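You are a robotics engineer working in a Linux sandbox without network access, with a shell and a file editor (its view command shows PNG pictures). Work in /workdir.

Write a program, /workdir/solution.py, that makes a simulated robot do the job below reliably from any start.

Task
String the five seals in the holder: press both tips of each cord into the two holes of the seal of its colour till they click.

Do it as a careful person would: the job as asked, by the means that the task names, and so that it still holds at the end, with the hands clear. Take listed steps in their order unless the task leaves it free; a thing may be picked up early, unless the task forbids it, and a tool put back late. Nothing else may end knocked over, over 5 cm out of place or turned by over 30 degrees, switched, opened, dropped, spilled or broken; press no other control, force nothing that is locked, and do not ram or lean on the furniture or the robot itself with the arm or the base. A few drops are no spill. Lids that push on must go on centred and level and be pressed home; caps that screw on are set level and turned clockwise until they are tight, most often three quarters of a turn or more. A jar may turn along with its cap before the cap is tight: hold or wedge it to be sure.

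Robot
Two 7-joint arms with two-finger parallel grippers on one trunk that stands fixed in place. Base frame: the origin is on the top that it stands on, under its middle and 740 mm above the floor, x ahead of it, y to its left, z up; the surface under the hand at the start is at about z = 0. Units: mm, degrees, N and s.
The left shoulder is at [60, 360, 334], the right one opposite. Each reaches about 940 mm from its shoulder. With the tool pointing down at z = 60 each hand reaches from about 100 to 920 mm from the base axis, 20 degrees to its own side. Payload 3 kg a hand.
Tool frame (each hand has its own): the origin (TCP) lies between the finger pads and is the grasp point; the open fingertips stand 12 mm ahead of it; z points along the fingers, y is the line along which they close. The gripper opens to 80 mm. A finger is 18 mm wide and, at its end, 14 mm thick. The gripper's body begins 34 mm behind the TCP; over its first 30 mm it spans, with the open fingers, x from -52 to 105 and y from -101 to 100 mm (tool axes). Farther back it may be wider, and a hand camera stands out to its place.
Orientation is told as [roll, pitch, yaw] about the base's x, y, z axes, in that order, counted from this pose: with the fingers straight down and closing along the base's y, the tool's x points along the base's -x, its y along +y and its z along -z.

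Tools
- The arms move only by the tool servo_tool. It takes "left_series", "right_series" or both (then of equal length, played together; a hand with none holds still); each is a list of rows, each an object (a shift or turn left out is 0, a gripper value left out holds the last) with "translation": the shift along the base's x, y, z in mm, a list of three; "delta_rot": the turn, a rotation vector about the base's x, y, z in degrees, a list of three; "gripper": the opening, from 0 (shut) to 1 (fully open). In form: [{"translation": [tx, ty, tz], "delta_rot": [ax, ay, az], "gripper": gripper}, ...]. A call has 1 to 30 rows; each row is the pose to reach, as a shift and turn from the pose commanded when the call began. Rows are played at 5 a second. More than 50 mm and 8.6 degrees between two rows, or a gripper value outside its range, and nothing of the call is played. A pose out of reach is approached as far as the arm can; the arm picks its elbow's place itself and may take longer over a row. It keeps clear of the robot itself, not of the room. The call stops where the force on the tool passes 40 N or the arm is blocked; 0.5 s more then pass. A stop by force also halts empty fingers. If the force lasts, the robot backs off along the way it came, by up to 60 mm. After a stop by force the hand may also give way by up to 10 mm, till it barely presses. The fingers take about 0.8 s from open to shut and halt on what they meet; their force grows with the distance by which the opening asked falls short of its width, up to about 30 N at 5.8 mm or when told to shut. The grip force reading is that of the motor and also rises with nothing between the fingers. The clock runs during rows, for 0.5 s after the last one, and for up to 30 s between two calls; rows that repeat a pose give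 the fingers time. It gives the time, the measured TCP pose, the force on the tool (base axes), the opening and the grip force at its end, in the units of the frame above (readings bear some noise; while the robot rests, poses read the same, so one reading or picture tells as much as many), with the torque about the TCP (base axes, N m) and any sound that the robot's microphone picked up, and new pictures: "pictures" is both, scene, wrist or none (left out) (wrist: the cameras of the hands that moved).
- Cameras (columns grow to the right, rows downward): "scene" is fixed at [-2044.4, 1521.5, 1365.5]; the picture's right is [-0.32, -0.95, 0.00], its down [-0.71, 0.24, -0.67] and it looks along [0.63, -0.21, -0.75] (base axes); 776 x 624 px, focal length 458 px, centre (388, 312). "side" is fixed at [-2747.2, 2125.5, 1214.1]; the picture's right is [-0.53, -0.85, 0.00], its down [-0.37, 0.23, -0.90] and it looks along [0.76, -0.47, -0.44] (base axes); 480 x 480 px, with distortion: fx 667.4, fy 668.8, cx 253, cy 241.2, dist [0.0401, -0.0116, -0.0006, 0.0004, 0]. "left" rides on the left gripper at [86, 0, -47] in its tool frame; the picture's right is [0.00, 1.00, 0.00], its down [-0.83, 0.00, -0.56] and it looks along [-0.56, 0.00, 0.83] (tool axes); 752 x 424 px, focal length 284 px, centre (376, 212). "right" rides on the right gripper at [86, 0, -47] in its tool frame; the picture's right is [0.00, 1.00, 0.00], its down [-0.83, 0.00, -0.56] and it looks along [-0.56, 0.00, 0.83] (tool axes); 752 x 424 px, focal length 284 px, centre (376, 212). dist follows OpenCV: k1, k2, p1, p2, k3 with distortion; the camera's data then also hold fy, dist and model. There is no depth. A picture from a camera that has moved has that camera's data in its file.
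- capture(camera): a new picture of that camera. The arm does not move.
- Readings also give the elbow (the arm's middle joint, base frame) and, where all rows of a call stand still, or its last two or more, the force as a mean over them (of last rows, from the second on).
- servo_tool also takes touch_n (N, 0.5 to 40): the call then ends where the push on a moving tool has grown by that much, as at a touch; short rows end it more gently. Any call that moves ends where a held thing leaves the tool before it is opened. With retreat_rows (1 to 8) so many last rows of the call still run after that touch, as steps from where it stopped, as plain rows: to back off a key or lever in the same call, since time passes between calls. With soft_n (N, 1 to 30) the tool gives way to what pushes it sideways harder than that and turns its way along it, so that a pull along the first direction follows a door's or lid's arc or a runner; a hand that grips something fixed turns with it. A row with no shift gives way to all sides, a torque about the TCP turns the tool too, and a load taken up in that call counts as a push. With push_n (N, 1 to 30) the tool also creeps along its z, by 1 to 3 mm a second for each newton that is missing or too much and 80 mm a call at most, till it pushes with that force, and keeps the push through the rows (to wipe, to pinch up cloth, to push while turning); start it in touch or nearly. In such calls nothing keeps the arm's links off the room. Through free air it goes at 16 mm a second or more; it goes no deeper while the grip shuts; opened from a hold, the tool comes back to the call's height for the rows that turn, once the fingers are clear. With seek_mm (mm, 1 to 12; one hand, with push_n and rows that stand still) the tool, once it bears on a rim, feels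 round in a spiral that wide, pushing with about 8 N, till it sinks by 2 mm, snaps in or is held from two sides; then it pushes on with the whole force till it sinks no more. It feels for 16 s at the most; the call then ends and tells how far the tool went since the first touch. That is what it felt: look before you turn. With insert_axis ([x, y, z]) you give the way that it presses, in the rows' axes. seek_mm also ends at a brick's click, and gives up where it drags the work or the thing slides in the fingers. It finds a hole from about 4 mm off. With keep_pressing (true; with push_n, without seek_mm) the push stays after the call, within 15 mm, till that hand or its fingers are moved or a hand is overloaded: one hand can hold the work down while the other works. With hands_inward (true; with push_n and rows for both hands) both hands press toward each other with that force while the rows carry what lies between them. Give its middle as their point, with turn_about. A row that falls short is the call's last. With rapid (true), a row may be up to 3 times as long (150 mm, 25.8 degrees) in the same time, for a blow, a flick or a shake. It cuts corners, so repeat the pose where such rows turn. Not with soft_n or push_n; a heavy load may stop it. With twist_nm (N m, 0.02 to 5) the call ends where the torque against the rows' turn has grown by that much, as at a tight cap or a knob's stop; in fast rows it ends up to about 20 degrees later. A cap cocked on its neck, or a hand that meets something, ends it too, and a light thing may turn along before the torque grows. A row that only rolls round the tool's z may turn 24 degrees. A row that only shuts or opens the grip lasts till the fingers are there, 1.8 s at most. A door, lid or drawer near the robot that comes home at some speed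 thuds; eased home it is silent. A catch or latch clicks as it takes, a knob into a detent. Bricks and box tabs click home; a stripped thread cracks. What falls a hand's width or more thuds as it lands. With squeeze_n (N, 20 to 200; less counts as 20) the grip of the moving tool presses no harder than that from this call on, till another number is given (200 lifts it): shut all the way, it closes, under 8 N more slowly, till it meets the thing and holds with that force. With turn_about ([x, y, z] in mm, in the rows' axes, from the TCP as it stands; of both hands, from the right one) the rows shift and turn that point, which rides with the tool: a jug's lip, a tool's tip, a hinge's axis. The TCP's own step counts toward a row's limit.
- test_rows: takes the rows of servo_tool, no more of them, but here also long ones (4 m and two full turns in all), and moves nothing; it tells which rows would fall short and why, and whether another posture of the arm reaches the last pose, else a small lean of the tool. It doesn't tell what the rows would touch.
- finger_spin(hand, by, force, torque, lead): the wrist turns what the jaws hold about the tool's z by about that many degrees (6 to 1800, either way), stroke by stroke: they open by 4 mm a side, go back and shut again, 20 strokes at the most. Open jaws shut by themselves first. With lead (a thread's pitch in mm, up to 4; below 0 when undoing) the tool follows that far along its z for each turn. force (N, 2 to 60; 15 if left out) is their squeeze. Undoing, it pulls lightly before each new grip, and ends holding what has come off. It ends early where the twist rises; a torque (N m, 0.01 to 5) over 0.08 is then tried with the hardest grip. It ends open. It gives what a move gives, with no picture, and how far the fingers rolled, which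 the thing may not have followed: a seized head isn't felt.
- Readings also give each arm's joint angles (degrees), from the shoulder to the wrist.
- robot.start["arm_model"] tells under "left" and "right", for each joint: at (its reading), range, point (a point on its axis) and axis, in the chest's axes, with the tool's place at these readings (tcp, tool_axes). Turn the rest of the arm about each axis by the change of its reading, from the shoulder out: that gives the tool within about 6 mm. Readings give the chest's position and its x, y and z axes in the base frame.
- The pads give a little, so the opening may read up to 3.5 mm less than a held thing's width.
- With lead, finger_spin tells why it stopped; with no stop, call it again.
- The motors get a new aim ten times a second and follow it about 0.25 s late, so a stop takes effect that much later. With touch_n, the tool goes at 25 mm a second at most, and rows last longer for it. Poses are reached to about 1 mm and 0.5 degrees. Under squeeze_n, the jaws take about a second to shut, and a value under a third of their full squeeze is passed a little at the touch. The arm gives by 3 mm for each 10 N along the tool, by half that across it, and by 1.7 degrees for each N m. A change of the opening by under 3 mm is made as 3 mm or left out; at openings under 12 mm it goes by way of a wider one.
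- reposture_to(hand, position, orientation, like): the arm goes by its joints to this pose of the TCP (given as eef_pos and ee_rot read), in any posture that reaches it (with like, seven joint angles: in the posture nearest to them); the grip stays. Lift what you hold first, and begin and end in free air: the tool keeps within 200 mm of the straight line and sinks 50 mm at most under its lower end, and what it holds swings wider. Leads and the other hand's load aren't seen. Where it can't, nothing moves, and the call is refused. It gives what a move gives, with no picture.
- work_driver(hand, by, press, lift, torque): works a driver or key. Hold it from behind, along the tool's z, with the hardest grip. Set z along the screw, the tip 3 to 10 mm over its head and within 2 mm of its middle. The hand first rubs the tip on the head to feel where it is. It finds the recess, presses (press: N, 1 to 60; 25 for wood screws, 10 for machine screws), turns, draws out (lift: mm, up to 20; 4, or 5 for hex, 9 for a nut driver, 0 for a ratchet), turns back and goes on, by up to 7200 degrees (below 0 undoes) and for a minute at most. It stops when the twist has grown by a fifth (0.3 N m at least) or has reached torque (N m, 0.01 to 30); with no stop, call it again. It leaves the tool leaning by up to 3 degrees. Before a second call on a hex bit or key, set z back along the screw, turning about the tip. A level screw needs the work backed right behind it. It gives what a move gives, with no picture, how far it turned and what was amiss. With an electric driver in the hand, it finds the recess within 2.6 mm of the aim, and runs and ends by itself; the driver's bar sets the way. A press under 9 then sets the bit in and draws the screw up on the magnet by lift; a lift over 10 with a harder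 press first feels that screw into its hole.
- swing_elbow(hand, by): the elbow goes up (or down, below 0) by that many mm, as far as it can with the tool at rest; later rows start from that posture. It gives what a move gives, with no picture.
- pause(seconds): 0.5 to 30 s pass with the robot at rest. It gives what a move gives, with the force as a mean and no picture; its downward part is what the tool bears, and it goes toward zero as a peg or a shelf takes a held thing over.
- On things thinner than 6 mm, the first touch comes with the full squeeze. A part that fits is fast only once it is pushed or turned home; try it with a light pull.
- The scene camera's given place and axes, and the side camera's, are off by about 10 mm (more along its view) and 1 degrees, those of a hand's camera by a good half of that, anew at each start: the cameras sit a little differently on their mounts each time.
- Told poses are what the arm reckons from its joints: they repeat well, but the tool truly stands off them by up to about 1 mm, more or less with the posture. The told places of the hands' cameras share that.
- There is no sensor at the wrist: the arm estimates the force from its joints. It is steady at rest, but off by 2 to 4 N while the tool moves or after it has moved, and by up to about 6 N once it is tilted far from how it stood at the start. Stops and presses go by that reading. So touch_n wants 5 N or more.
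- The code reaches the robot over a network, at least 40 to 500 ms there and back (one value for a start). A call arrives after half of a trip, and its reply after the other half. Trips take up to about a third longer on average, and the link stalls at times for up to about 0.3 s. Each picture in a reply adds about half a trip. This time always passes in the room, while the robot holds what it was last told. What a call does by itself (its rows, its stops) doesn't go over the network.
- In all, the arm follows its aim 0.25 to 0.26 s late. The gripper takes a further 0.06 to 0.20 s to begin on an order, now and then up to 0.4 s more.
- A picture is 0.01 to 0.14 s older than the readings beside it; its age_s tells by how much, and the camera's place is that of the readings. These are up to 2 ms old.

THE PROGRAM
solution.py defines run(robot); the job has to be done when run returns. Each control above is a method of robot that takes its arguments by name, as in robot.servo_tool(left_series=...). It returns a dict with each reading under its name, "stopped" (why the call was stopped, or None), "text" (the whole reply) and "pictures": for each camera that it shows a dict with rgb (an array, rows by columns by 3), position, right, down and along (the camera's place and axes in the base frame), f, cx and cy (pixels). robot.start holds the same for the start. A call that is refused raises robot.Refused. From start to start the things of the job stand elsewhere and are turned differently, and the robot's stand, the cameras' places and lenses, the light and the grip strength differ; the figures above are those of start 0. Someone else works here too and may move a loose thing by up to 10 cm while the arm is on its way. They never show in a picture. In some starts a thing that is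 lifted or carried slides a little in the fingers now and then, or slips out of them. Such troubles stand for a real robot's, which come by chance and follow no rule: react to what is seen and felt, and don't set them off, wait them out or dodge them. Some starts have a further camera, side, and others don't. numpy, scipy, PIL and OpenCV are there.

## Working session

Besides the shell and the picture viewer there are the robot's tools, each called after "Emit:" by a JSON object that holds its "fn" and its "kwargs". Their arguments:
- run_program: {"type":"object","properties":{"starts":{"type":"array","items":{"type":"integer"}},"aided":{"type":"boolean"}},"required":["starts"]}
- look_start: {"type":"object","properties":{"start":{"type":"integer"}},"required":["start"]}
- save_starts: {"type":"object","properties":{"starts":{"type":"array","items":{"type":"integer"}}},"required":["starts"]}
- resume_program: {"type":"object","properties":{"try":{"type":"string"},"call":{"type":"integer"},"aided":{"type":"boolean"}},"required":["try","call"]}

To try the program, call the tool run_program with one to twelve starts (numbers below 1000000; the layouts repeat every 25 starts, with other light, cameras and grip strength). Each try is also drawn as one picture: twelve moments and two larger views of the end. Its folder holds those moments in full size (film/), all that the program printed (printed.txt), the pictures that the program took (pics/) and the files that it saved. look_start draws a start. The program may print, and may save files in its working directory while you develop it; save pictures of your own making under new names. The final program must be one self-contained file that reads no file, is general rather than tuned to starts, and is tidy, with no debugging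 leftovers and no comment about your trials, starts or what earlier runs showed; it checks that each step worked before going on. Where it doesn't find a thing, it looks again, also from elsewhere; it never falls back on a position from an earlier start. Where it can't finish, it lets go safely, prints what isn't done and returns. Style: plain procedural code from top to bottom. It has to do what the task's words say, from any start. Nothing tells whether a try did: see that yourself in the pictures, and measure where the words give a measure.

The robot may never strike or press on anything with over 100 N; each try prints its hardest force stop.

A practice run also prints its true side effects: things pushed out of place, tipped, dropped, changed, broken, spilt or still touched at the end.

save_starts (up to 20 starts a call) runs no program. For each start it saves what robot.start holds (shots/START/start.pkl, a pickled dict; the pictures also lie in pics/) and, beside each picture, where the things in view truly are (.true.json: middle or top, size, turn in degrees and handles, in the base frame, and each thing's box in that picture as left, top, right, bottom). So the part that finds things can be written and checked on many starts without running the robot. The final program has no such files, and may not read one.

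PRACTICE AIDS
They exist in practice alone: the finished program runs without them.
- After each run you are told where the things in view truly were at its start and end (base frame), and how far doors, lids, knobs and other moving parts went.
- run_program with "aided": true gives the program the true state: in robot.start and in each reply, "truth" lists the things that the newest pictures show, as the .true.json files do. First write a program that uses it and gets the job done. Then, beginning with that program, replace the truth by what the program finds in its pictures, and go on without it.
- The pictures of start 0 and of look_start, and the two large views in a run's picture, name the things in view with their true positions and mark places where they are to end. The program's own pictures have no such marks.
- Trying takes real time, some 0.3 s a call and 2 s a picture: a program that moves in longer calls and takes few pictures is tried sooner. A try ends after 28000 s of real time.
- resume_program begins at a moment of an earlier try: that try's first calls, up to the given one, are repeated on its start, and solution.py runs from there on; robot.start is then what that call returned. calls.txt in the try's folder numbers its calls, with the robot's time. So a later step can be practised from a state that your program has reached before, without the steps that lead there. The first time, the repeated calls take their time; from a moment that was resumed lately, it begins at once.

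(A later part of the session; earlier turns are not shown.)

View /tmp/z.png

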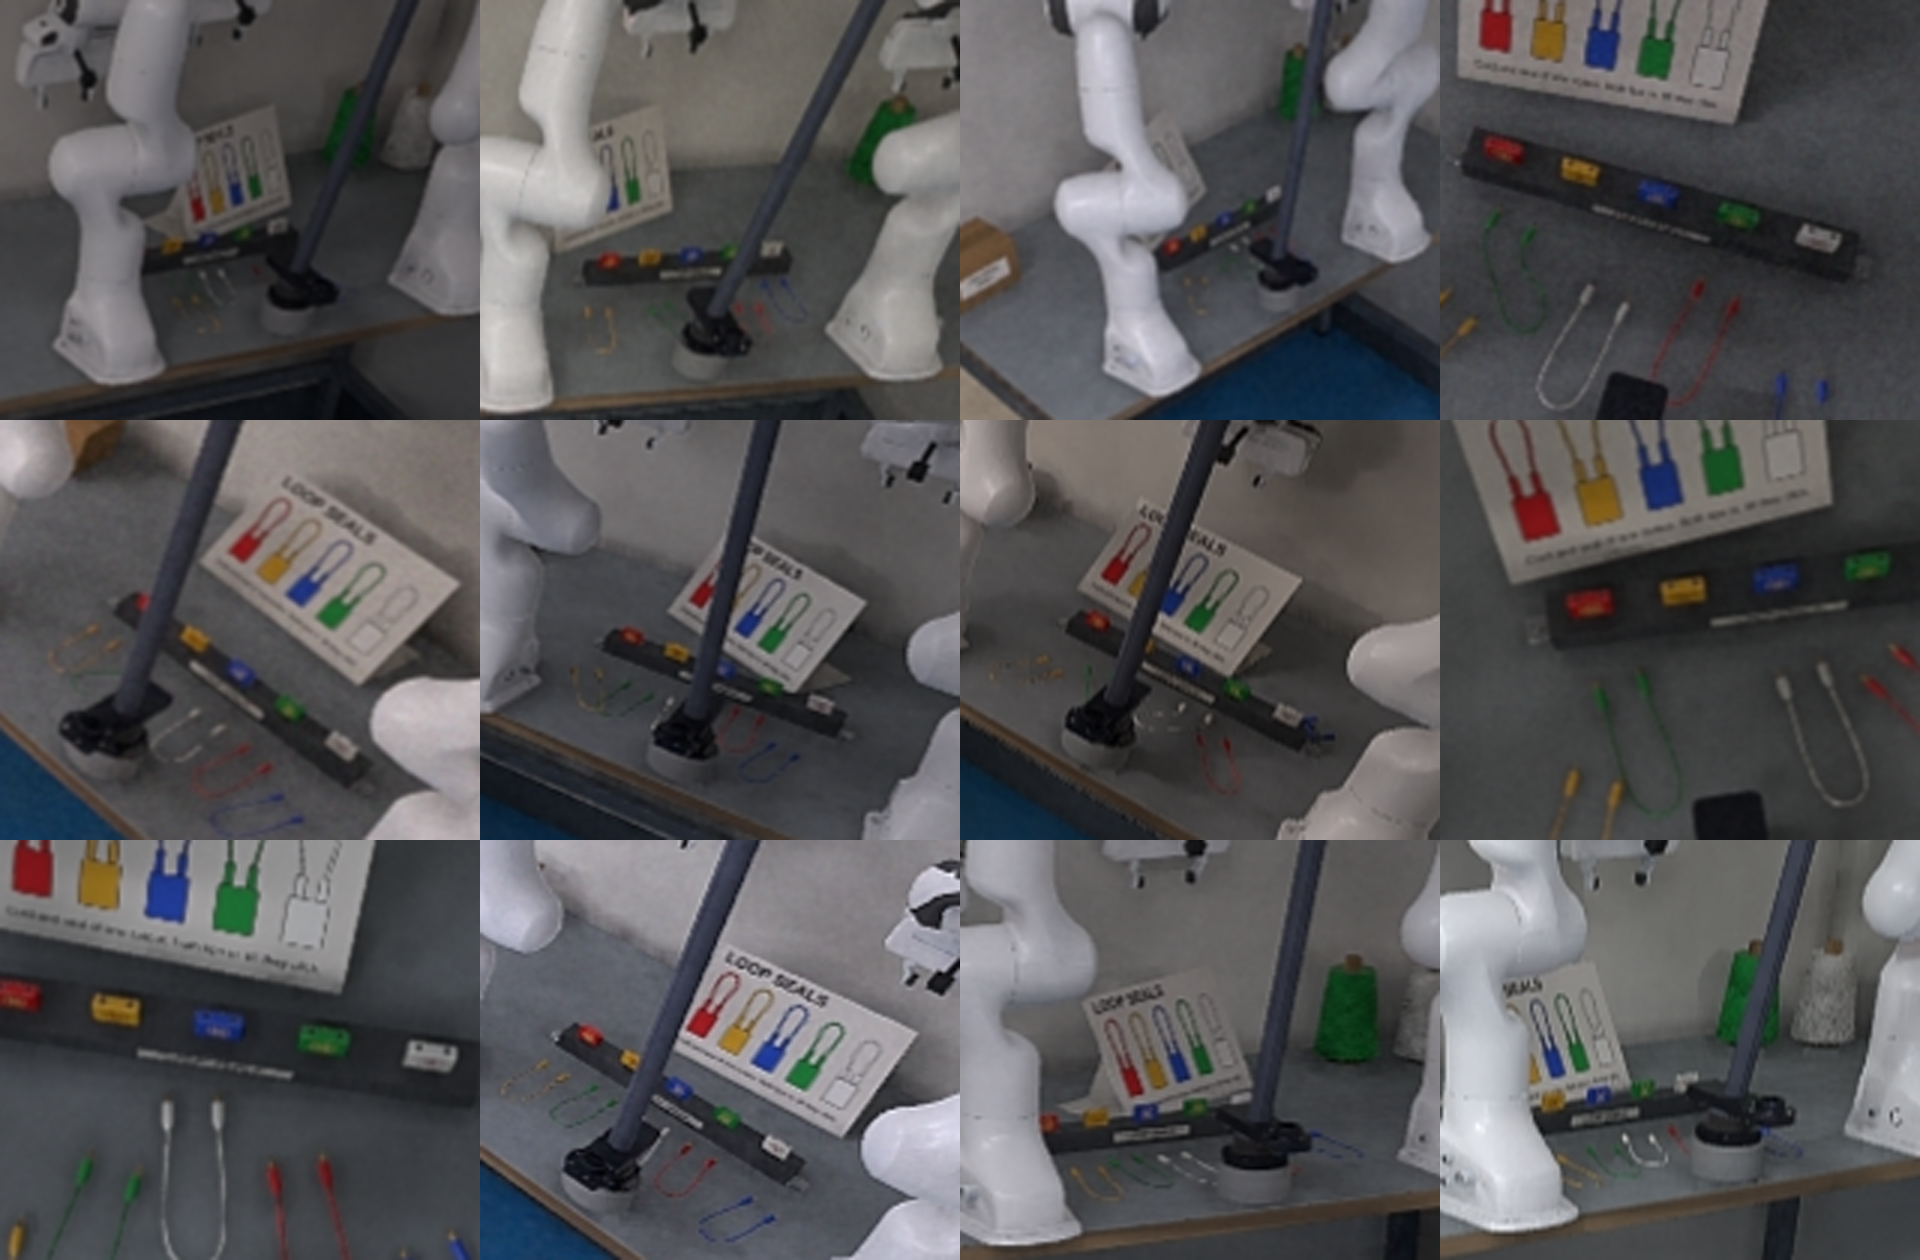

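Emit:
{"fn": "save_starts", "kwargs": {"starts": [12,13,14,15,16,17,18,19,20,21,22,23,24]}}

```text
shots/12: start.pkl, pics/000_scene.true.json, pics/000_right.true.json, pics/000_left.true.json, pics/000_side.true.json
shots/13: start.pkl, pics/000_scene.true.json, pics/000_right.true.json, pics/000_left.true.json, pics/000_side.true.json
shots/14: start.pkl, pics/000_scene.true.json, pics/000_right.true.json, pics/000_left.true.json, pics/000_side.true.json
shots/15: start.pkl, pics/000_scene.true.json, pics/000_right.true.json, pics/000_left.true.json, pics/000_side.true.json
shots/16: start.pkl, pics/000_scene.true.json, pics/000_right.true.json, pics/000_left.true.json
shots/17: start.pkl, pics/000_scene.true.json, pics/000_right.true.json, pics/000_left.true.json, pics/000_side.true.json
shots/18: start.pkl, pics/000_scene.true.json, pics/000_right.true.json, pics/000_left.true.json, pics/000_side.true.json
shots/19: start.pkl, pics/000_scene.true.json, pics/000_right.true.json, pics/000_left.true.json, pics/000_side.true.json
shots/20: start.pkl, pics/000_scene.true.json, pics/000_right.true.json, pics/000_left.true.json, pics/000_side.true.json
shots/21: start.pkl, pics/000_scene.true.json, pics/000_right.true.json, pics/000_left.true.json, pics/000_side.true.json
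shots/22: start.pkl, pics/000_scene.true.json, pics/000_right.true.json, pics/000_left.true.json, pics/000_side.true.json
shots/23: start.pkl, pics/000_scene.true.json, pics/000_right.true.json, pics/000_left.true.json, pics/000_side.true.json
shots/24: start.pkl, pics/000_scene.true.json, pics/000_right.true.json, pics/000_left.true.json, pics/000_side.true.json
```

View /workdir/shots/8/pics/000_scene.png

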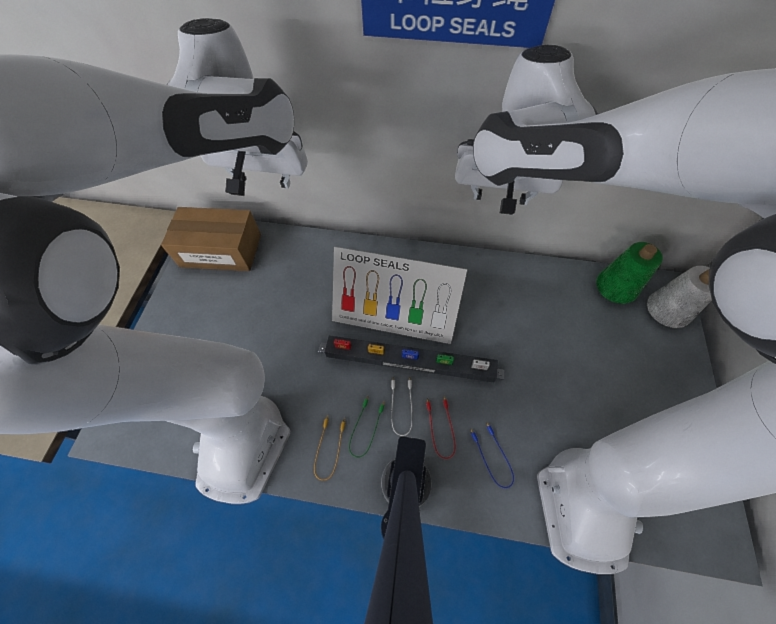

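View /workdir/shots/4/pics/000_scene.png

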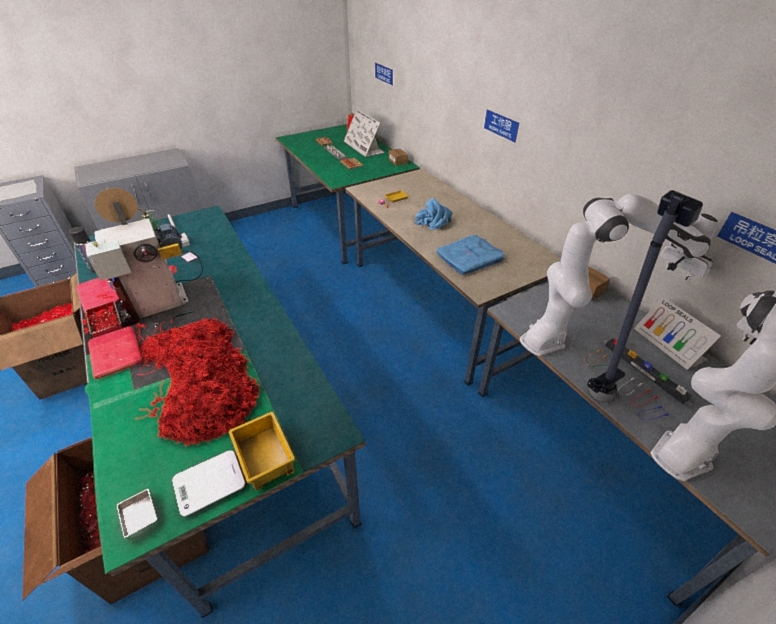

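```bash
cd /workdir; cat > /tmp/z.py <<'E'
import pickle, numpy as np, cv2, json
for s in range(25):
    d=pickle.load(open(f'shots/{s}/start.pkl','rb'))
    t=json.load(open(f'shots/{s}/pics/000_scene.true.json'))
    th={}
    for x in t['things']: th.setdefault(x['name'],[]).append(x)
    print(s, d['left_eef_pos'], d['right_eef_pos'], 'scene', d['pictures']['scene']['position'], 'f', d['pictures']['left']['f'],d['pictures']['right']['f'], d['pictures']['left']['rgb'].shape, 'dist' in d['pictures']['left'])
    print('    chart',[ (x['centre'][:2],x['yaw']) for x in th.get('seal chart',[])], 'seals', [(k[:-5],v[0]['centre'][:2]) for k,v in th.items() if k.endswith(' seal')])
    c=[(k[:-5],v[0]['centre'][:2]) for k,v in th.items() if k.endswith('cord')]
    if c: print('    cords',c)
    for h in ('left','right'):
        p=d['pictures'][h]
        print('      ',h,np.round(np.array(p['position'])-d[h+'_eef_pos'],1),p['along'],p['cx'],p['cy'],end='')
    print()
E
python3 /tmp/z.py
```

```text
0 [490.8, 269.0, 264.7] [552.9, -87.5, 311.5] scene [-2044.4  1521.5  1365.5] f 283.8 283.8 (424, 752, 3) False
    chart [([434.0, -86.0], -72.0)] seals [('gold', [271.0, 110.0]), ('green', [271.0, -50.0]), ('white', [271.0, -130.0]), ('blue', [271.0, 30.0])]
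       left [-85.9   0.3  47.4] [ 0.5617  0.0018 -0.8274] 376.0 212.0       right [-85.5  -0.7  47.1] [ 0.5623  0.0012 -0.827 ] 376.0 212.0
1 [556.4, -60.1, 294.0] [345.3, -457.8, 309.3] scene [-2022.3  1186.5  1564.3] f 283.8 283.8 (424, 752, 3) False
    chart [([487.0, 49.0], -66.0)] seals [('white', [271.0, -230.0]), ('blue', [271.0, -70.0]), ('gold', [271.0, 10.0]), ('green', [271.0, -150.0]), ('red', [271.0, 90.0])]
       left [-86.3  -0.5  47.3] [ 5.622e-01 -7.000e-04 -8.271e-01] 376.0 212.0       right [-85.2   0.7  47.2] [ 5.616e-01 -6.000e-04 -8.274e-01] 376.0 212.0
2 [555.8, -66.6, 349.1] [435.6, -541.9, 287.5] scene [-1767.1  1601.3  1574.4] f 283.8 283.8 (424, 752, 3) False
    chart [([453.0, 5.0], -67.0)] seals [('gold', [271.0, 10.0])]
       left [-84.7  -0.1  47.3] [ 0.562   0.0009 -0.8271] 376.0 212.0       right [-87.4   0.   46.2] [ 5.626e-01  4.000e-04 -8.267e-01] 376.0 212.0
3 [569.0, 369.5, 350.7] [556.2, -66.0, 328.9] scene [-106.    17.3  870. ] f 283.8 283.8 (424, 752, 3) False
    chart [([443.0, 131.0], -84.0)] seals [('green', [271.0, -50.0]), ('white', [271.0, -130.0]), ('blue', [271.0, 30.0]), ('gold', [271.0, 110.0])]
    cords [('red', [132.0, -40.0]), ('gold', [47.0, 220.0]), ('blue', [70.0, -163.0]), ('green', [151.0, 143.0]), ('white', [95.0, 63.0])]
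       left [-85.1  -0.3  47.3] [ 0.5628 -0.0017 -0.8265] 376.0 212.0       right [-86.5   0.4  47.1] [ 0.5626 -0.0016 -0.8268] 376.0 212.0
4 [541.3, 155.3, 349.4] [497.7, -254.6, 261.7] scene [-1415.8  -551.   1521.5] f 283.8 283.8 (424, 752, 3) False
    chart [([532.0, 30.0], -95.0)] seals [('white', [271.0, -180.0]), ('green', [271.0, -100.0]), ('blue', [271.0, -20.0]), ('gold', [271.0, 60.0])]
    cords [('red', [116.0, -116.0]), ('blue', [79.0, -180.0])]
       left [-85.9   0.6  47. ] [ 0.5619 -0.0011 -0.8272] 376.0 212.0       right [-85.4  -0.9  47.7] [ 0.5607 -0.0009 -0.828 ] 376.0 212.0
5 [422.3, 330.7, 355.1] [541.7, -122.4, 354.1] scene [-2161.9  -409.8  1483.8] f 283.8 283.8 (424, 752, 3) False
    chart [([463.0, 23.0], -117.0)] seals [('red', [271.0, 190.0]), ('gold', [271.0, 110.0]), ('white', [271.0, -130.0]), ('green', [271.0, -50.0])]
       left [-86.2  -0.3  47.4] [ 5.624e-01 -8.000e-04 -8.268e-01] 376.0 212.0       right [-85.2   0.3  47.1] [ 0.5606 -0.0014 -0.8282] 376.0 212.0
6 [549.3, 109.3, 267.2] [562.2, -338.6, 298.3] scene [-1798.9  -409.4  1426.5] f 283.8 283.8 (424, 752, 3) False
    chart [([442.0, 71.0], -98.0)] seals [('red', [271.0, 140.0]), ('blue', [271.0, -20.0]), ('green', [271.0, -100.0]), ('white', [271.0, -180.0])]
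       left [-85.5   0.6  47.6] [ 0.5618  0.0009 -0.8273] 376.0 212.0       right [-86.4  -0.9  47. ] [ 5.626e-01 -5.000e-04 -8.268e-01] 376.0 212.0
7 [558.4, -41.8, 337.3] [367.9, -414.2, 261.3] scene [-100.9   -9.6  860.5] f 283.8 283.8 (424, 752, 3) False
    chart [([406.0, 22.0], -83.0)] seals [('white', [271.0, -230.0]), ('green', [271.0, -150.0]), ('blue', [271.0, -70.0]), ('gold', [271.0, 10.0]), ('red', [271.0, 90.0])]
    cords [('red', [135.0, -199.0]), ('gold', [59.0, 133.0]), ('blue', [47.0, -195.0]), ('green', [138.0, 62.0]), ('white', [124.0, -95.0])]
       left [-86.6   0.3  47.3] [ 5.621e-01 -4.000e-04 -8.270e-01] 376.0 212.0       right [-84.9  -0.2  46.8] [ 5.615e-01  2.000e-04 -8.275e-01] 376.0 212.0
8 [488.5, 372.4, 317.9] [548.0, -112.0, 283.4] scene [-88.9  11.2 881.3] f 283.8 283.8 (424, 752, 3) False
    chart [([408.0, 84.0], -93.0)] seals []
    cords [('red', [113.0, -65.0]), ('gold', [30.0, 174.0]), ('blue', [72.0, -183.0]), ('green', [86.0, 107.0]), ('white', [145.0, 30.0])]
       left [-86.4   0.6  47.2] [ 5.643e-01  7.000e-04 -8.256e-01] 376.0 212.0       right [-84.7  -0.5  46.7] [ 0.5635  0.0019 -0.8261] 376.0 212.0
9 [518.9, 307.0, 311.9] [545.2, -162.0, 250.1] scene [-1599.8  -402.5  1476.9] f 283.8 283.8 (424, 752, 3) False
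    chart [([489.0, -19.0], -86.0)] seals [('white', [271.0, -130.0]), ('green', [271.0, -50.0]), ('red', [271.0, 190.0]), ('blue', [271.0, 30.0])]
       left [-86.3   0.2  47.4] [ 5.624e-01 -7.000e-04 -8.269e-01] 376.0 212.0       right [-84.9  -0.4  46.6] [ 5.623e-01 -7.000e-04 -8.269e-01] 376.0 212.0
10 [545.4, 308.9, 263.9] [586.3, -143.8, 312.9] scene [-2991.7  1710.7  1133.6] f 283.8 283.8 (424, 752, 3) False
    chart [([459.0, -83.0], -66.0)] seals [('red', [271.0, 190.0]), ('gold', [271.0, 110.0]), ('green', [271.0, -50.0])]
       left [-86.    0.9  47.1] [ 5.639e-01  3.000e-04 -8.258e-01] 376.0 212.0       right [-86.   -0.6  47.1] [ 0.562   0.0011 -0.8271] 376.0 212.0
11 [543.6, 392.5, 302.0] [536.3, -161.1, 290.8] scene [-2175.3  1771.6   861.2] f 283.8 283.8 (424, 752, 3) False
    chart [([443.0, 32.0], -76.0)] seals [('green', [271.0, -50.0]), ('blue', [271.0, 30.0])]
       left [-86.4  -1.   47.1] [ 5.628e-01 -3.000e-04 -8.265e-01] 376.0 212.0       right [-85.2   0.7  47.1] [ 5.627e-01  4.000e-04 -8.266e-01] 376.0 212.0
12 [488.1, 330.9, 266.8] [571.6, -148.9, 292.4] scene [-1677.4  -314.5  1491.4] f 283.8 283.8 (424, 752, 3) False
    chart [([479.0, 91.0], -95.0)] seals [('red', [271.0, 190.0]), ('gold', [271.0, 110.0]), ('white', [271.0, -130.0]), ('green', [271.0, -50.0]), ('blue', [271.0, 30.0])]
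       left [-87.   -0.6  47.2] [ 0.5644  0.002  -0.8256] 376.0 212.0       right [-84.8   0.   47. ] [ 5.616e-01  2.000e-04 -8.274e-01] 376.0 212.0
13 [574.0, 378.1, 257.2] [474.0, -102.5, 253.2] scene [-1388.2  -478.3  1558.8] f 283.8 283.8 (424, 752, 3) False
    chart [([481.0, 14.0], -114.0)] seals [('white', [271.0, -130.0]), ('green', [271.0, -50.0]), ('blue', [271.0, 30.0]), ('red', [271.0, 190.0])]
    cords [('blue', [140.0, -188.0])]
       left [-85.6  -1.1  47.3] [ 0.5634  0.001  -0.8262] 376.0 212.0       right [-85.9   0.7  47. ] [ 5.634e-01  5.000e-04 -8.262e-01] 376.0 212.0
14 [485.6, 14.7, 250.3] [344.5, -447.6, 297.7] scene [-1857.   -645.2  1213.1] f 283.8 283.8 (424, 752, 3) False
    chart [([537.0, -71.0], -92.0)] seals [('blue', [271.0, -70.0]), ('green', [271.0, -150.0]), ('white', [271.0, -230.0])]
       left [-85.7   0.8  46.9] [ 0.5613 -0.0021 -0.8277] 376.0 212.0       right [-85.9  -0.6  46.8] [ 0.5621 -0.002  -0.8271] 376.0 212.0
15 [444.1, 364.8, 331.6] [477.9, -84.9, 354.7] scene [-1949.4   118.3  1523.5] f 283.8 283.8 (424, 752, 3) False
    chart [([471.0, 5.0], -107.0)] seals [('white', [271.0, -130.0]), ('blue', [271.0, 30.0])]
       left [-85.2   0.   47.4] [ 5.615e-01  2.000e-04 -8.274e-01] 376.0 212.0       right [-86.7  -0.1  47.1] [ 0.562   0.0021 -0.8271] 376.0 212.0
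16 [532.2, 37.8, 327.7] [410.4, -547.0, 355.4] scene [-2562.4  -497.1  1147.2] f 283.8 283.8 (424, 752, 3) False
    chart [([483.0, -58.0], -111.0)] seals []
       left [-86.4   0.6  47.1] [ 5.624e-01  2.000e-04 -8.269e-01] 376.0 212.0       right [-84.8  -0.7  46.7] [ 5.626e-01 -2.000e-04 -8.267e-01] 376.0 212.0
17 [501.0, 271.0, 349.9] [468.6, -126.1, 257.1] scene [-1913.9   123.8  1563.9] f 283.8 283.8 (424, 752, 3) False
    chart [([477.0, -101.0], -110.0)] seals [('white', [271.0, -130.0]), ('blue', [271.0, 30.0]), ('gold', [271.0, 110.0])]
       left [-85.6   0.6  47.2] [ 5.636e-01 -4.000e-04 -8.260e-01] 376.0 212.0       right [-86.3  -0.6  47. ] [ 5.643e-01 -7.000e-04 -8.256e-01] 376.0 212.0
18 [489.8, 353.5, 255.0] [553.4, -87.8, 268.9] scene [-1677.6  -489.3  1302. ] f 283.8 283.8 (424, 752, 3) False
    chart [([476.0, -17.0], -100.0)] seals [('red', [271.0, 190.0]), ('green', [271.0, -50.0]), ('white', [271.0, -130.0]), ('blue', [271.0, 30.0])]
       left [-86.2   0.8  47.5] [ 0.5619 -0.0015 -0.8272] 376.0 212.0       right [-85.4  -0.4  46.7] [ 0.5627 -0.0023 -0.8266] 376.0 212.0
19 [494.0, 329.6, 252.4] [551.0, -99.4, 301.5] scene [ 370.6 1870.3 1567.3] f 283.8 283.8 (424, 752, 3) False
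    chart [([492.0, -48.0], -76.0)] seals [('gold', [271.0, 110.0]), ('green', [271.0, -50.0]), ('blue', [271.0, 30.0])]
       left [-85.    0.5  47.4] [ 5.637e-01 -8.000e-04 -8.259e-01] 376.0 212.0       right [-87.3  -0.3  46.5] [ 0.5637 -0.0011 -0.826 ] 376.0 212.0
20 [504.9, 354.6, 281.3] [539.2, -103.9, 261.0] scene [-2121.3  -372.5   751.4] f 283.8 283.8 (424, 752, 3) False
    chart [([483.0, 83.0], -109.0)] seals [('white', [271.0, -130.0]), ('green', [271.0, -50.0]), ('red', [271.0, 190.0]), ('gold', [271.0, 110.0])]
       left [-85.3  -0.5  47.4] [ 5.619e-01  5.000e-04 -8.272e-01] 376.0 212.0       right [-86.4   0.6  46.7] [ 5.620e-01  8.000e-04 -8.271e-01] 376.0 212.0
21 [468.7, 306.4, 282.0] [556.5, -61.2, 340.3] scene [-95.4   4.8 875.5] f 283.8 283.8 (424, 752, 3) False
    chart [([497.0, 166.0], -80.0)] seals [('red', [271.0, 190.0]), ('gold', [271.0, 110.0]), ('green', [271.0, -50.0]), ('blue', [271.0, 30.0]), ('white', [271.0, -130.0])]
    cords [('red', [282.0, 30.0]), ('gold', [31.0, 85.0]), ('blue', [132.0, -88.0]), ('green', [132.0, 122.0]), ('white', [113.0, 56.0])]
       left [-86.6   0.2  47.2] [ 0.5625 -0.0015 -0.8268] 376.0 212.0       right [-86.1  -0.2  46.4] [ 0.5617 -0.0017 -0.8274] 376.0 212.0
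22 [533.4, 372.4, 304.3] [552.3, -94.7, 330.6] scene [-1784.5  -212.1  1474.7] f 283.8 283.8 (424, 752, 3) False
    chart [([429.0, 34.0], -104.0)] seals [('white', [271.0, -130.0]), ('green', [271.0, -50.0]), ('red', [271.0, 190.0])]
       left [-85.1   0.5  47. ] [ 0.5632 -0.0022 -0.8264] 376.0 212.0       right [-86.4   0.   46.8] [ 0.5641 -0.0034 -0.8257] 376.0 212.0
23 [471.8, 506.3, 355.9] [526.4, 74.1, 257.2] scene [-1794.2   -16.1  1584.6] f 283.8 283.8 (424, 752, 3) False
    chart [([452.0, 47.0], -116.0)] seals [('blue', [271.0, 80.0]), ('gold', [271.0, 160.0]), ('white', [271.0, -80.0]), ('red', [271.0, 240.0])]
       left [-85.2  -0.3  47.5] [ 5.616e-01 -7.000e-04 -8.275e-01] 376.0 212.0       right [-86.4   0.7  46.8] [ 5.624e-01 -4.000e-04 -8.269e-01] 376.0 212.0
24 [582.3, 335.0, 246.8] [513.7, -67.3, 348.8] scene [-2137.4  -445.9  1481.8] f 283.8 283.8 (424, 752, 3) False
    chart [([419.0, -86.0], -99.0)] seals [('green', [271.0, -50.0]), ('white', [271.0, -130.0]), ('red', [271.0, 190.0]), ('blue', [271.0, 30.0]), ('gold', [271.0, 110.0])]
       left [-86.2   0.9  47.3] [ 5.624e-01 -2.000e-04 -8.269e-01] 376.0 212.0       right [-85.4  -1.1  47.2] [ 5.622e-01 -2.000e-04 -8.270e-01] 376.0 212.0
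```

```bash
cd /workdir; cat shots/21/pics/000_scene.true.json | python3 -c "
import json,sys
for x in json.load(sys.stdin)['things']: print(x)"; cat > /tmp/z.py <<'E'
import pickle, numpy as np, cv2, json
tiles=[]
for s in list(range(12,25))+[6,3,7]:
    d=pickle.load(open(f'shots/{s}/start.pkl','rb'))
    p=d['pictures']['scene']
    q=np.array([200,0,30])-np.array(p['position'])
    u=p['cx']+p['f']*q@p['right']/(q@p['along']); v=p['cy']+p['f']*q@p['down']/(q@p['along'])
    k=2 if np.linalg.norm(q)<1200 else 1
    im=cv2.getRectSubPix(p['rgb'],(160*k,110*k),(float(u),float(v)))
    im=cv2.resize(im,(480,330),interpolation=cv2.INTER_CUBIC)
    cv2.putText(im,str(s),(5,25),0,0.8,(255,255,0),2)
    tiles.append(im)
im=np.vstack([np.hstack(tiles[i*4:i*4+4]) for i in range(4)])
cv2.imwrite('/tmp/z.png',im[...,::-1])
E
python3 /tmp/z.py
```

```text
{'name': 'red cord', 'centre': [282.0, 30.0, 26.0], 'corners': [[334.0, 23.0, 4.0], [316.0, 62.0, 4.0], [241.0, 34.0, 30.0], [247.0, 9.0, 33.0]], 'top_z': 39.0, 'box': [378, 294, 397, 321]}
{'name': 'gold cord', 'centre': [31.0, 85.0, 2.0], 'corners': [[78.0, 64.0, 4.0], [95.0, 111.0, 4.0], [-13.0, 95.0, 1.0], [-9.0, 65.0, 1.0]], 'top_z': 5.0, 'box': [352, 373, 373, 417]}
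{'name': 'blue cord', 'centre': [132.0, -88.0, 2.0], 'corners': [[191.0, -97.0, 4.0], [184.0, -59.0, 4.0], [86.0, -83.0, 1.0], [90.0, -108.0, 1.0]], 'top_z': 4.0, 'box': [417, 343, 438, 381]}
{'name': 'green cord', 'centre': [132.0, 122.0, 2.0], 'corners': [[194.0, 113.0, 4.0], [178.0, 149.0, 4.0], [85.0, 132.0, 1.0], [87.0, 107.0, 1.0]], 'top_z': 4.0, 'box': [343, 337, 359, 377]}
{'name': 'white cord', 'centre': [113.0, 56.0, 2.0], 'corners': [[171.0, 62.0, 4.0], [72.0, 80.0, 1.0], [67.0, 55.0, 1.0], [163.0, 24.0, 4.0]], 'top_z': 4.0, 'box': [363, 346, 388, 385]}
{'name': 'seal chart', 'centre': [497.0, 166.0, 89.0], 'size': [300.0, 143.0, 179.0], 'yaw': -80.0, 'tilt': 0, 'foot_top_z': [0.0, 179.0], 'box': [285, 193, 399, 269]}
{'name': 'red seal', 'centre': [271.0, 190.0, 31.0], 'size': [36.0, 11.0, 46.0], 'yaw': -90.0, 'tilt': 0, 'foot_top_z': [8.0, 54.0], 'box': [323, 301, 338, 309]}
{'name': 'gold seal', 'centre': [271.0, 110.0, 31.0], 'size': [36.0, 11.0, 46.0], 'yaw': -90.0, 'tilt': 0, 'foot_top_z': [8.0, 54.0], 'box': [352, 303, 366, 310]}
{'name': 'box of seals', 'centre': [516.0, 600.0, 50.0], 'size': [200.0, 130.0, 100.0], 'yaw': -85.0, 'tilt': 0, 'foot_top_z': [0.0, 100.0], 'box': [162, 197, 250, 253]}
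{'name': 'green seal', 'centre': [271.0, -50.0, 31.0], 'size': [36.0, 11.0, 46.0], 'yaw': -90.0, 'tilt': 0, 'foot_top_z': [8.0, 54.0], 'box': [410, 306, 423, 313]}
{'name': 'blue seal', 'centre': [271.0, 30.0, 31.0], 'size': [36.0, 11.0, 46.0], 'yaw': -90.0, 'tilt': 0, 'foot_top_z': [8.0, 54.0], 'box': [381, 304, 394, 312]}
{'name': 'white seal', 'centre': [271.0, -130.0, 31.0], 'size': [36.0, 11.0, 46.0], 'yaw': -90.0, 'tilt': 0, 'foot_top_z': [8.0, 54.0], 'box': [438, 307, 453, 315]}
```

View /tmp/z.png

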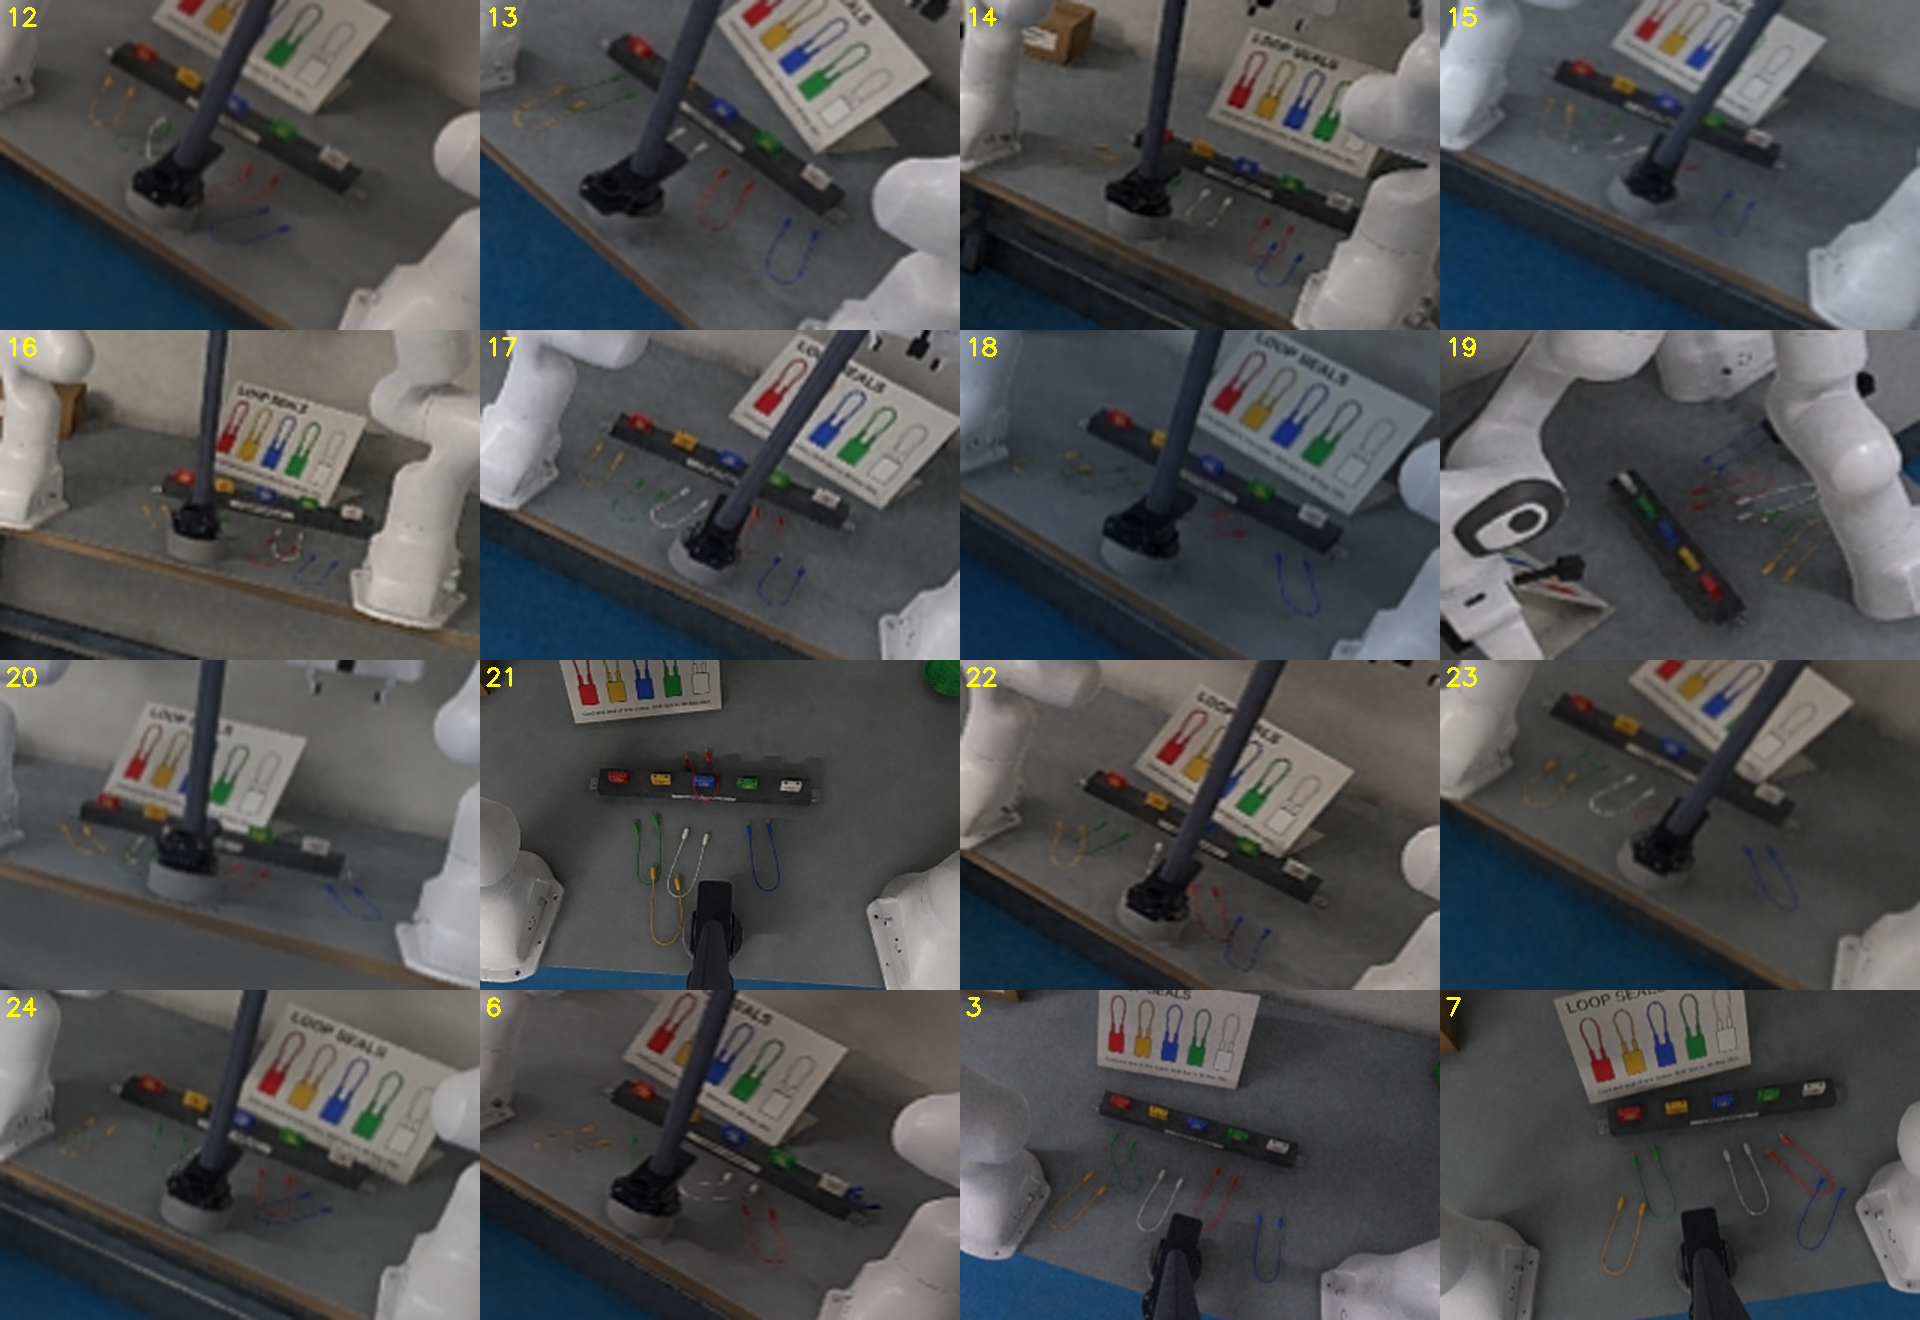

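```bash
mkdir -p /workdir/dev; cd /workdir; cat > dev/base.py <<'E'
import numpy as np, cv2, pickle, time
from scipy.spatial.transform import Rotation as Rot
R0 = np.diag([-1., 1., -1.])
S = {}
def rot(v): return Rot.from_rotvec(np.radians(v)).as_matrix()
def rvec(R): return np.degrees(Rot.from_matrix(R).as_rotvec())
def pose(h, r=None):
    r = r or S['last']
    return np.array(r[h + '_eef_pos'], float), Rot.from_euler('xyz', r[h + '_ee_rot'], degrees=True).as_matrix() @ R0
def rpy(R): return Rot.from_matrix(R @ R0.T).as_euler('xyz', degrees=True)
def note(r):
    S['last'] = {**S.get('last', {}), **r}
    return r
def move(h, p, R, grip=None, step=40, turn=7.5, hold=0, **kw):
    p0, Ra = pose(h)
    d = np.array(p, float) - p0; w = rvec(R @ Ra.T)
    n = max(1, int(np.ceil(max(np.linalg.norm(d) / step, np.linalg.norm(w) / turn))))
    k = 0
    while k < n:
        m = min(28, n - k)
        rows = [{'translation': (d * (i + 1) / n).tolist(), 'delta_rot': (w * (i + 1) / n).tolist()} for i in range(m)]
        k += m
        if k == n: rows += [dict(rows[-1]) for _ in range(hold)]
        if grip is not None:
            for x in rows: x['gripper'] = grip / 80
        r = note(S['robot'].servo_tool(**{h + '_series': rows}, **kw))
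        if r['stopped']: print('STOP', r['stopped']); break
    q, Q = pose(h)
    print('move', h, np.round(p, 1), 'err', np.round(q - p, 1), np.round(rvec(Q @ R.T), 1), 'q', r[h + '_joint angles'], 'F', r[h+'_wrist_force'], 'open', r[h+'_opening'], 't', r['time_s'])
    return r
def snap(h, name):
    r = S['robot'].capture(camera=h)
    pickle.dump({'pic': r['pictures'][h], 'last': {k: v for k, v in S['last'].items() if k != 'pictures'}, 'truth': r.get('truth')}, open(name + '.pkl', 'wb'))
    return r
def campose(c, R):
    return np.array(c, float) - R @ [86, 0, -47], R
E
cat dev/base.py > solution.py; cat >> solution.py <<'E'
def run(robot):
    import os
    print(os.getcwd(), os.cpu_count())
    S['robot'] = robot; note(robot.start)
    t=time.time()
    p, R = pose('right'); move('right', [420, -380, 350], R)
    Rd = rot([0, 34, 0]) @ R0
    r = move('left', *campose([220, 60, 350], Rd))
    print(r['text'])
    r = snap('left', 'a0'); print(r['text']); print(r.keys()); print(r.get('truth'))
    move('left', *campose([200, 100, 230], rot([0,0,-60])@Rd))
    snap('left', 'a1')
    move('left', [200, 60, 60], rot([0,0,-90])@R0)
    snap('left', 'a2')
    move('left', [153, 114, 25], rot([0,0,-90])@R0)
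    snap('left', 'a3')
    move('left', [200, 110, 100], rot([0,0,-90])@R0)
    move('left', [271, 110, 80], rot([0,0,-90])@R0)
    snap('left', 'a4')
    move('left', [271, 110, 80], R0)
    snap('left', 'a5')
    move('left', [271, 110, 100], R0, grip=0, hold=2)
    robot.pause(seconds=1)
    snap('left', 'a6')
    snap('scene', 'a7')
    print(time.time()-t)
E
```

```text
(no output)
```

Emit:
{"fn": "run_program", "kwargs": {"starts": [3], "aided": true}}

```text
start 3: the program ran to its end; ended at 21 s after 18 calls; force stops 0; side effects: none; picture: runs/004_start3/film.png
truly, at the start (base frame, mm): red cord middle [132.0, -40.0, 2.0]; gold cord middle [47.0, 220.0, 2.0]; blue cord middle [70.0, -163.0, 2.0]; green cord middle [151.0, 143.0, 2.0]; white cord middle [95.0, 63.0, 2.0]; seal chart middle [443.0, 131.0, 89.0], turned -84.0 degrees; box of seals middle [516.0, 600.0, 50.0], turned -85.0 degrees; green seal middle [271.0, -50.0, 31.0], turned -90.0 degrees; white seal middle [271.0, -130.0, 31.0], turned -90.0 degrees; blue seal middle [271.0, 30.0, 31.0], turned -90.0 degrees; gold seal middle [271.0, 110.0, 31.0], turned -90.0 degrees
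truly, at the end (base frame, mm): red cord middle [132.0, -40.0, 2.0]; red cord tip middle [203.0, -34.0, 4.0], turned -101.0 degrees; red cord tip middle [195.0, -72.0, 4.0], turned -101.0 degrees; gold cord middle [47.0, 220.0, 2.0]; gold cord tip middle [117.0, 206.0, 4.0], turned -117.0 degrees; gold cord tip middle [99.0, 171.0, 4.0], turned -117.0 degrees; blue cord middle [70.0, -163.0, 2.0]; green cord middle [151.0, 143.0, 2.0]; green cord tip middle [215.0, 183.0, 4.0], turned -100.0 degrees; green cord tip middle [208.0, 143.0, 4.0], turned -100.0 degrees; white cord middle [95.0, 63.0, 2.0]; white cord tip middle [166.0, 69.0, 4.0], turned -101.0 degrees; white cord tip middle [158.0, 31.0, 4.0], turned -101.0 degrees; gold seal middle [271.0, 110.0, 31.0], turned -90.0 degrees; red seal middle [271.0, 190.0, 31.0], turned -90.0 degrees; blue seal middle [271.0, 30.0, 31.0], turned -90.0 degrees
}, {'name': 'blue cord', 'centre': [70.0, -163.0, 2.0], 'corners': [[128.0, -173.0, 4.0], [122.0, -135.0, 4.0], [23.0, -157.0, 1.0], [27.0, -182.0, 1.0]], 'top_z': 4.0}, {'name': 'blue cord tip', 'centre': [134.0, -133.0, 4.0], 'size': [8.0, 8.0, 29.0], 'yaw': -81.0, 'tilt': 90, 'foot_top_z': [-2.0, 9.0]}, {'name': 'blue cord tip', 'centre': [140.0, -171.0, 4.0], 'size': [8.0, 8.0, 29.0], 'yaw': -81.0, 'tilt': 90, 'foot_top_z': [-2.0, 9.0]}, {'name': 'green cord', 'centre': [151.0, 143.0, 2.0], 'corners': [[202.0, 185.0, 4.0], [195.0, 186.0, 4.0], [108.0, 125.0, 1.0], [122.0, 104.0, 1.0]], 'top_z': 4.0}, {'name': 'green cord tip', 'centre': [215.0, 183.0, 4.0], 'size': [8.0, 8.0, 29.0], 'yaw': -100.0, 'tilt': 90, 'foot_top_z': [-2.0, 9.0]}, {'name': 'green cord tip', 'centre': [208.0, 143.0, 4.0], 'size': [8.0, 8.0, 29.0], 'yaw': -100.0, 'tilt': 90, 'foot_top_z': [0.0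, 9.0]}, {'name': 'white cord', 'centre': [95.0, 63.0, 2.0], 'corners': [[154.0, 71.0, 4.0], [53.0, 84.0, 1.0], [48.0, 59.0, 1.0], [146.0, 33.0, 4.0]], 'top_z': 4.0}, {'name': 'white cord tip', 'centre': [166.0, 69.0, 4.0], 'size': [8.0, 8.0, 29.0], 'yaw': -101.0, 'tilt': 90, 'foot_top_z': [-2.0, 9.0]}, {'name': 'white cord tip', 'centre': [158.0, 31.0, 4.0], 'size': [8.0, 8.0, 29.0], 'yaw': -101.0, 'tilt': 90, 'foot_top_z': [-2.0, 9.0]}, {'name': 'blue seal', 'centre': [271.0, 30.0, 31.0], 'size': [36.0, 11.0, 46.0], 'yaw': -90.0, 'tilt': 0, 'foot_top_z': [8.0, 54.0]}]
move left [222.5  61.  142.9] err [ 0.4 -0.5 -0.4] [ 0.1  0.2 -0.2] q [28.9, 5.5, 32.0, 142.7, -2.1, 66.8, 2.8] F [-0.6, 0.2, -0.8] open 79.9 t 9.0
move left [200  60  60] err [-0.5  0.4  0.5] [-0.2 -0.   0.5] q [32.7, 7.3, 25.5, 166.4, -24.2, 7.4, -7.4] F [0.1, -0.5, 0.9] open 79.9 t 11.8
move left [153 114  25] err [0.4 0.5 0.5] [-0.2 -0.   0.1] q [76.7, 17.1, -25.1, 165.2, -83.8, -7.3, 46.4] F [-0.5, -0.4, 0.1] open 79.9 t 13.7
move left [200 110 100] err [-28.3   3.1 -46.1] [-0.1  0.1 -0. ] q [33.7, 4.8, 18.5, 173.9, -44.0, 2.1, 6.1] F [-0.6, -0.1, 0.1] open 79.9 t 15.4
move left [271 110  80] err [-94.    2.5 -25.1] [-0.1  0.1 -0.1] q [31.4, 4.7, 20.7, 173.9, -40.9, 2.3, 2.8] F [-1.3, 0.6, -0.2] open 79.9 t 16.3
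move left [271 110  80] err [-94.    2.4 -25. ] [ -0.2   0.  -90.1] q [31.4, 4.6, 20.7, 173.9, -41.0, 2.3, 2.9] F [-1.3, 0.5, -0.3] open 79.9 t 17.4
move left [271 110 100] err [-94.    2.5 -45.1] [ -0.2   0.  -90.1] q [31.4, 4.7, 20.6, 173.9, -41.0, 2.3, 2.9] F [-1.2, 0.6, -0.2] open 0.0 t 19.1
18.205389261245728
```

```bash
cd /workdir; ls runs/004_start3 runs/004_start3/*/; cat runs/004_start3/calls.txt | cut -c1-300; cut -c1-400 runs/004_start3/printed.txt
```

```text
runs/004_start3:
a0.pkl
a1.pkl
a2.pkl
a3.pkl
a4.pkl
a5.pkl
a6.pkl
a7.pkl
calls.txt
film
film.png
pics
printed.txt
solution.py

runs/004_start3/film/:
00_0s.png
01_0s.png
02_6s.png
03_6s.png
04_12s.png
05_12s.png
06_17s.png
07_17s.png
08_21s.png
09_21s.png
10_21s.png
11_21s.png

runs/004_start3/pics/:
000_left.json
000_left.png
000_right.json
000_right.png
000_scene.json
000_scene.png
000_side.json
000_side.png
004_left.json
004_left.png
006_left.json
006_left.png
009_left.json
009_left.png
011_left.json
011_left.png
014_left.json
014_left.png
017_left.json
017_left.png
020_left.json
020_left.png
021_scene.json
021_scene.png
1 3.2 s servo_tool
2 6.4 s servo_tool
3 6.6 s capture
4 9.0 s servo_tool
5 9.2 s capture
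6 11.8 s servo_tool
7 11.9 s capture
8 13.7 s servo_tool
9 13.9 s capture
10 15.4 s servo_tool
11 16.3 s servo_tool
12 16.5 s capture
13 17.4 s servo_tool
14 17.6 s capture
15 19.1 s servo_tool
16 20.8 s pause
17 21.0 s capture
18 21.2 s capture
/workdir/runs/004_start3 2
move right [ 420 -380  350] err [0.7 0.4 0.1] [0. 0. 0.] q [10.2, -35.1, -11.9, 148.8, -7.4, 66.0, 3.5] F [-2.5, 1.9, -1.7] open 79.9 t 3.2
move left [265.   60.  262.9] err [-0.4 -0.4  0.1] [-0.  -0.  -0.2] q [20.4, -12.9, 23.2, 141.7, 27.4, 79.0, 29.4] F [-0.2, 0.8, -1.1] open 79.9 t 6.4
time_s: 6.4
left_eef_pos: [264.6, 59.6, 263.0]
left_ee_rot: [0.0, 34.0, -0.2]
left_wrist_force: [-0.2, 0.8, -1.1]
left_ft_torque: [0.05, -0.19, 0.06]
left_opening: 79.9
left_grasp_force: 0.0
left_joint angles: [20.4, -12.9, 23.2, 141.7, 27.4, 79.0, 29.4]
left_elbow: [52.0, 328.0, 658.9]
right_eef_pos: [420.6, -379.8, 350.2]
right_ee_rot: [0.0, 0.0, -0.1]
right_wrist_force: [-2.8, 1.7, -1.6]
right_ft_torque: [-0.01, -0.17, -0.02]
right_opening: 79.9
right_grasp_force: 0.0
right_joint angles: [10.1, -35.2, -11.9, 148.8, -7.4, 66.0, 3.5]
right_elbow: [-51.0, -397.1, 638.8]
left joints allow a turn about the tool's z of: [240.0, -90.0]
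chest position: [-0.2, -0.1, 334.1]
chest axes: [[1.0, -0.0001, 0.0], [0.0001, 1.0, 0.0], [0.0, 0.0, 1.0]]
head pan, tilt: [17.8, 71.8]
taken
dict_keys(['stopped', 'text', 'taken', 'truth', 'pictures'])
[{'name': 'red cord', 'centre': [132.0, -40.0, 2.0], 'corners': [[190.0, -32.0, 4.0], [90.0, -19.0, 1.0], [85.0, -44.0, 1.0], [183.0, -70.0, 4.0]], 'top_z': 4.0}, {'name': 'red cord tip', 'centre': [203.0, -34.0, 4.0], 'size': [8.0, 8.0, 29.0], 'yaw': -101.0, 'tilt': 90, 'foot_top_z': [-2.0, 9.0]}, {'name': 'red cord tip', 'centre': [195.0, -72.0, 4.0], 'size': [8.0, 8.0, 29.0], 'yaw': -101.0, 'ti
move left [222.5  61.  142.9] err [ 0.4 -0.5 -0.4] [ 0.1  0.2 -0.2] q [28.9, 5.5, 32.0, 142.7, -2.1, 66.8, 2.8] F [-0.6, 0.2, -0.8] open 79.9 t 9.0
move left [200  60  60] err [-0.5  0.4  0.5] [-0.2 -0.   0.5] q [32.7, 7.3, 25.5, 166.4, -24.2, 7.4, -7.4] F [0.1, -0.5, 0.9] open 79.9 t 11.8
move left [153 114  25] err [0.4 0.5 0.5] [-0.2 -0.   0.1] q [76.7, 17.1, -25.1, 165.2, -83.8, -7.3, 46.4] F [-0.5, -0.4, 0.1] open 79.9 t 13.7
move left [200 110 100] err [-28.3   3.1 -46.1] [-0.1  0.1 -0. ] q [33.7, 4.8, 18.5, 173.9, -44.0, 2.1, 6.1] F [-0.6, -0.1, 0.1] open 79.9 t 15.4
move left [271 110  80] err [-94.    2.5 -25.1] [-0.1  0.1 -0.1] q [31.4, 4.7, 20.7, 173.9, -40.9, 2.3, 2.8] F [-1.3, 0.6, -0.2] open 79.9 t 16.3
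move left [271 110  80] err [-94.    2.4 -25. ] [ -0.2   0.  -90.1] q [31.4, 4.6, 20.7, 173.9, -41.0, 2.3, 2.9] F [-1.3, 0.5, -0.3] open 79.9 t 17.4
move left [271 110 100] err [-94.    2.5 -45.1] [ -0.2   0.  -90.1] q [31.4, 4.7, 20.6, 173.9, -41.0, 2.3, 2.9] F [-1.2, 0.6, -0.2] open 0.0 t 19.1
18.205389261245728
```

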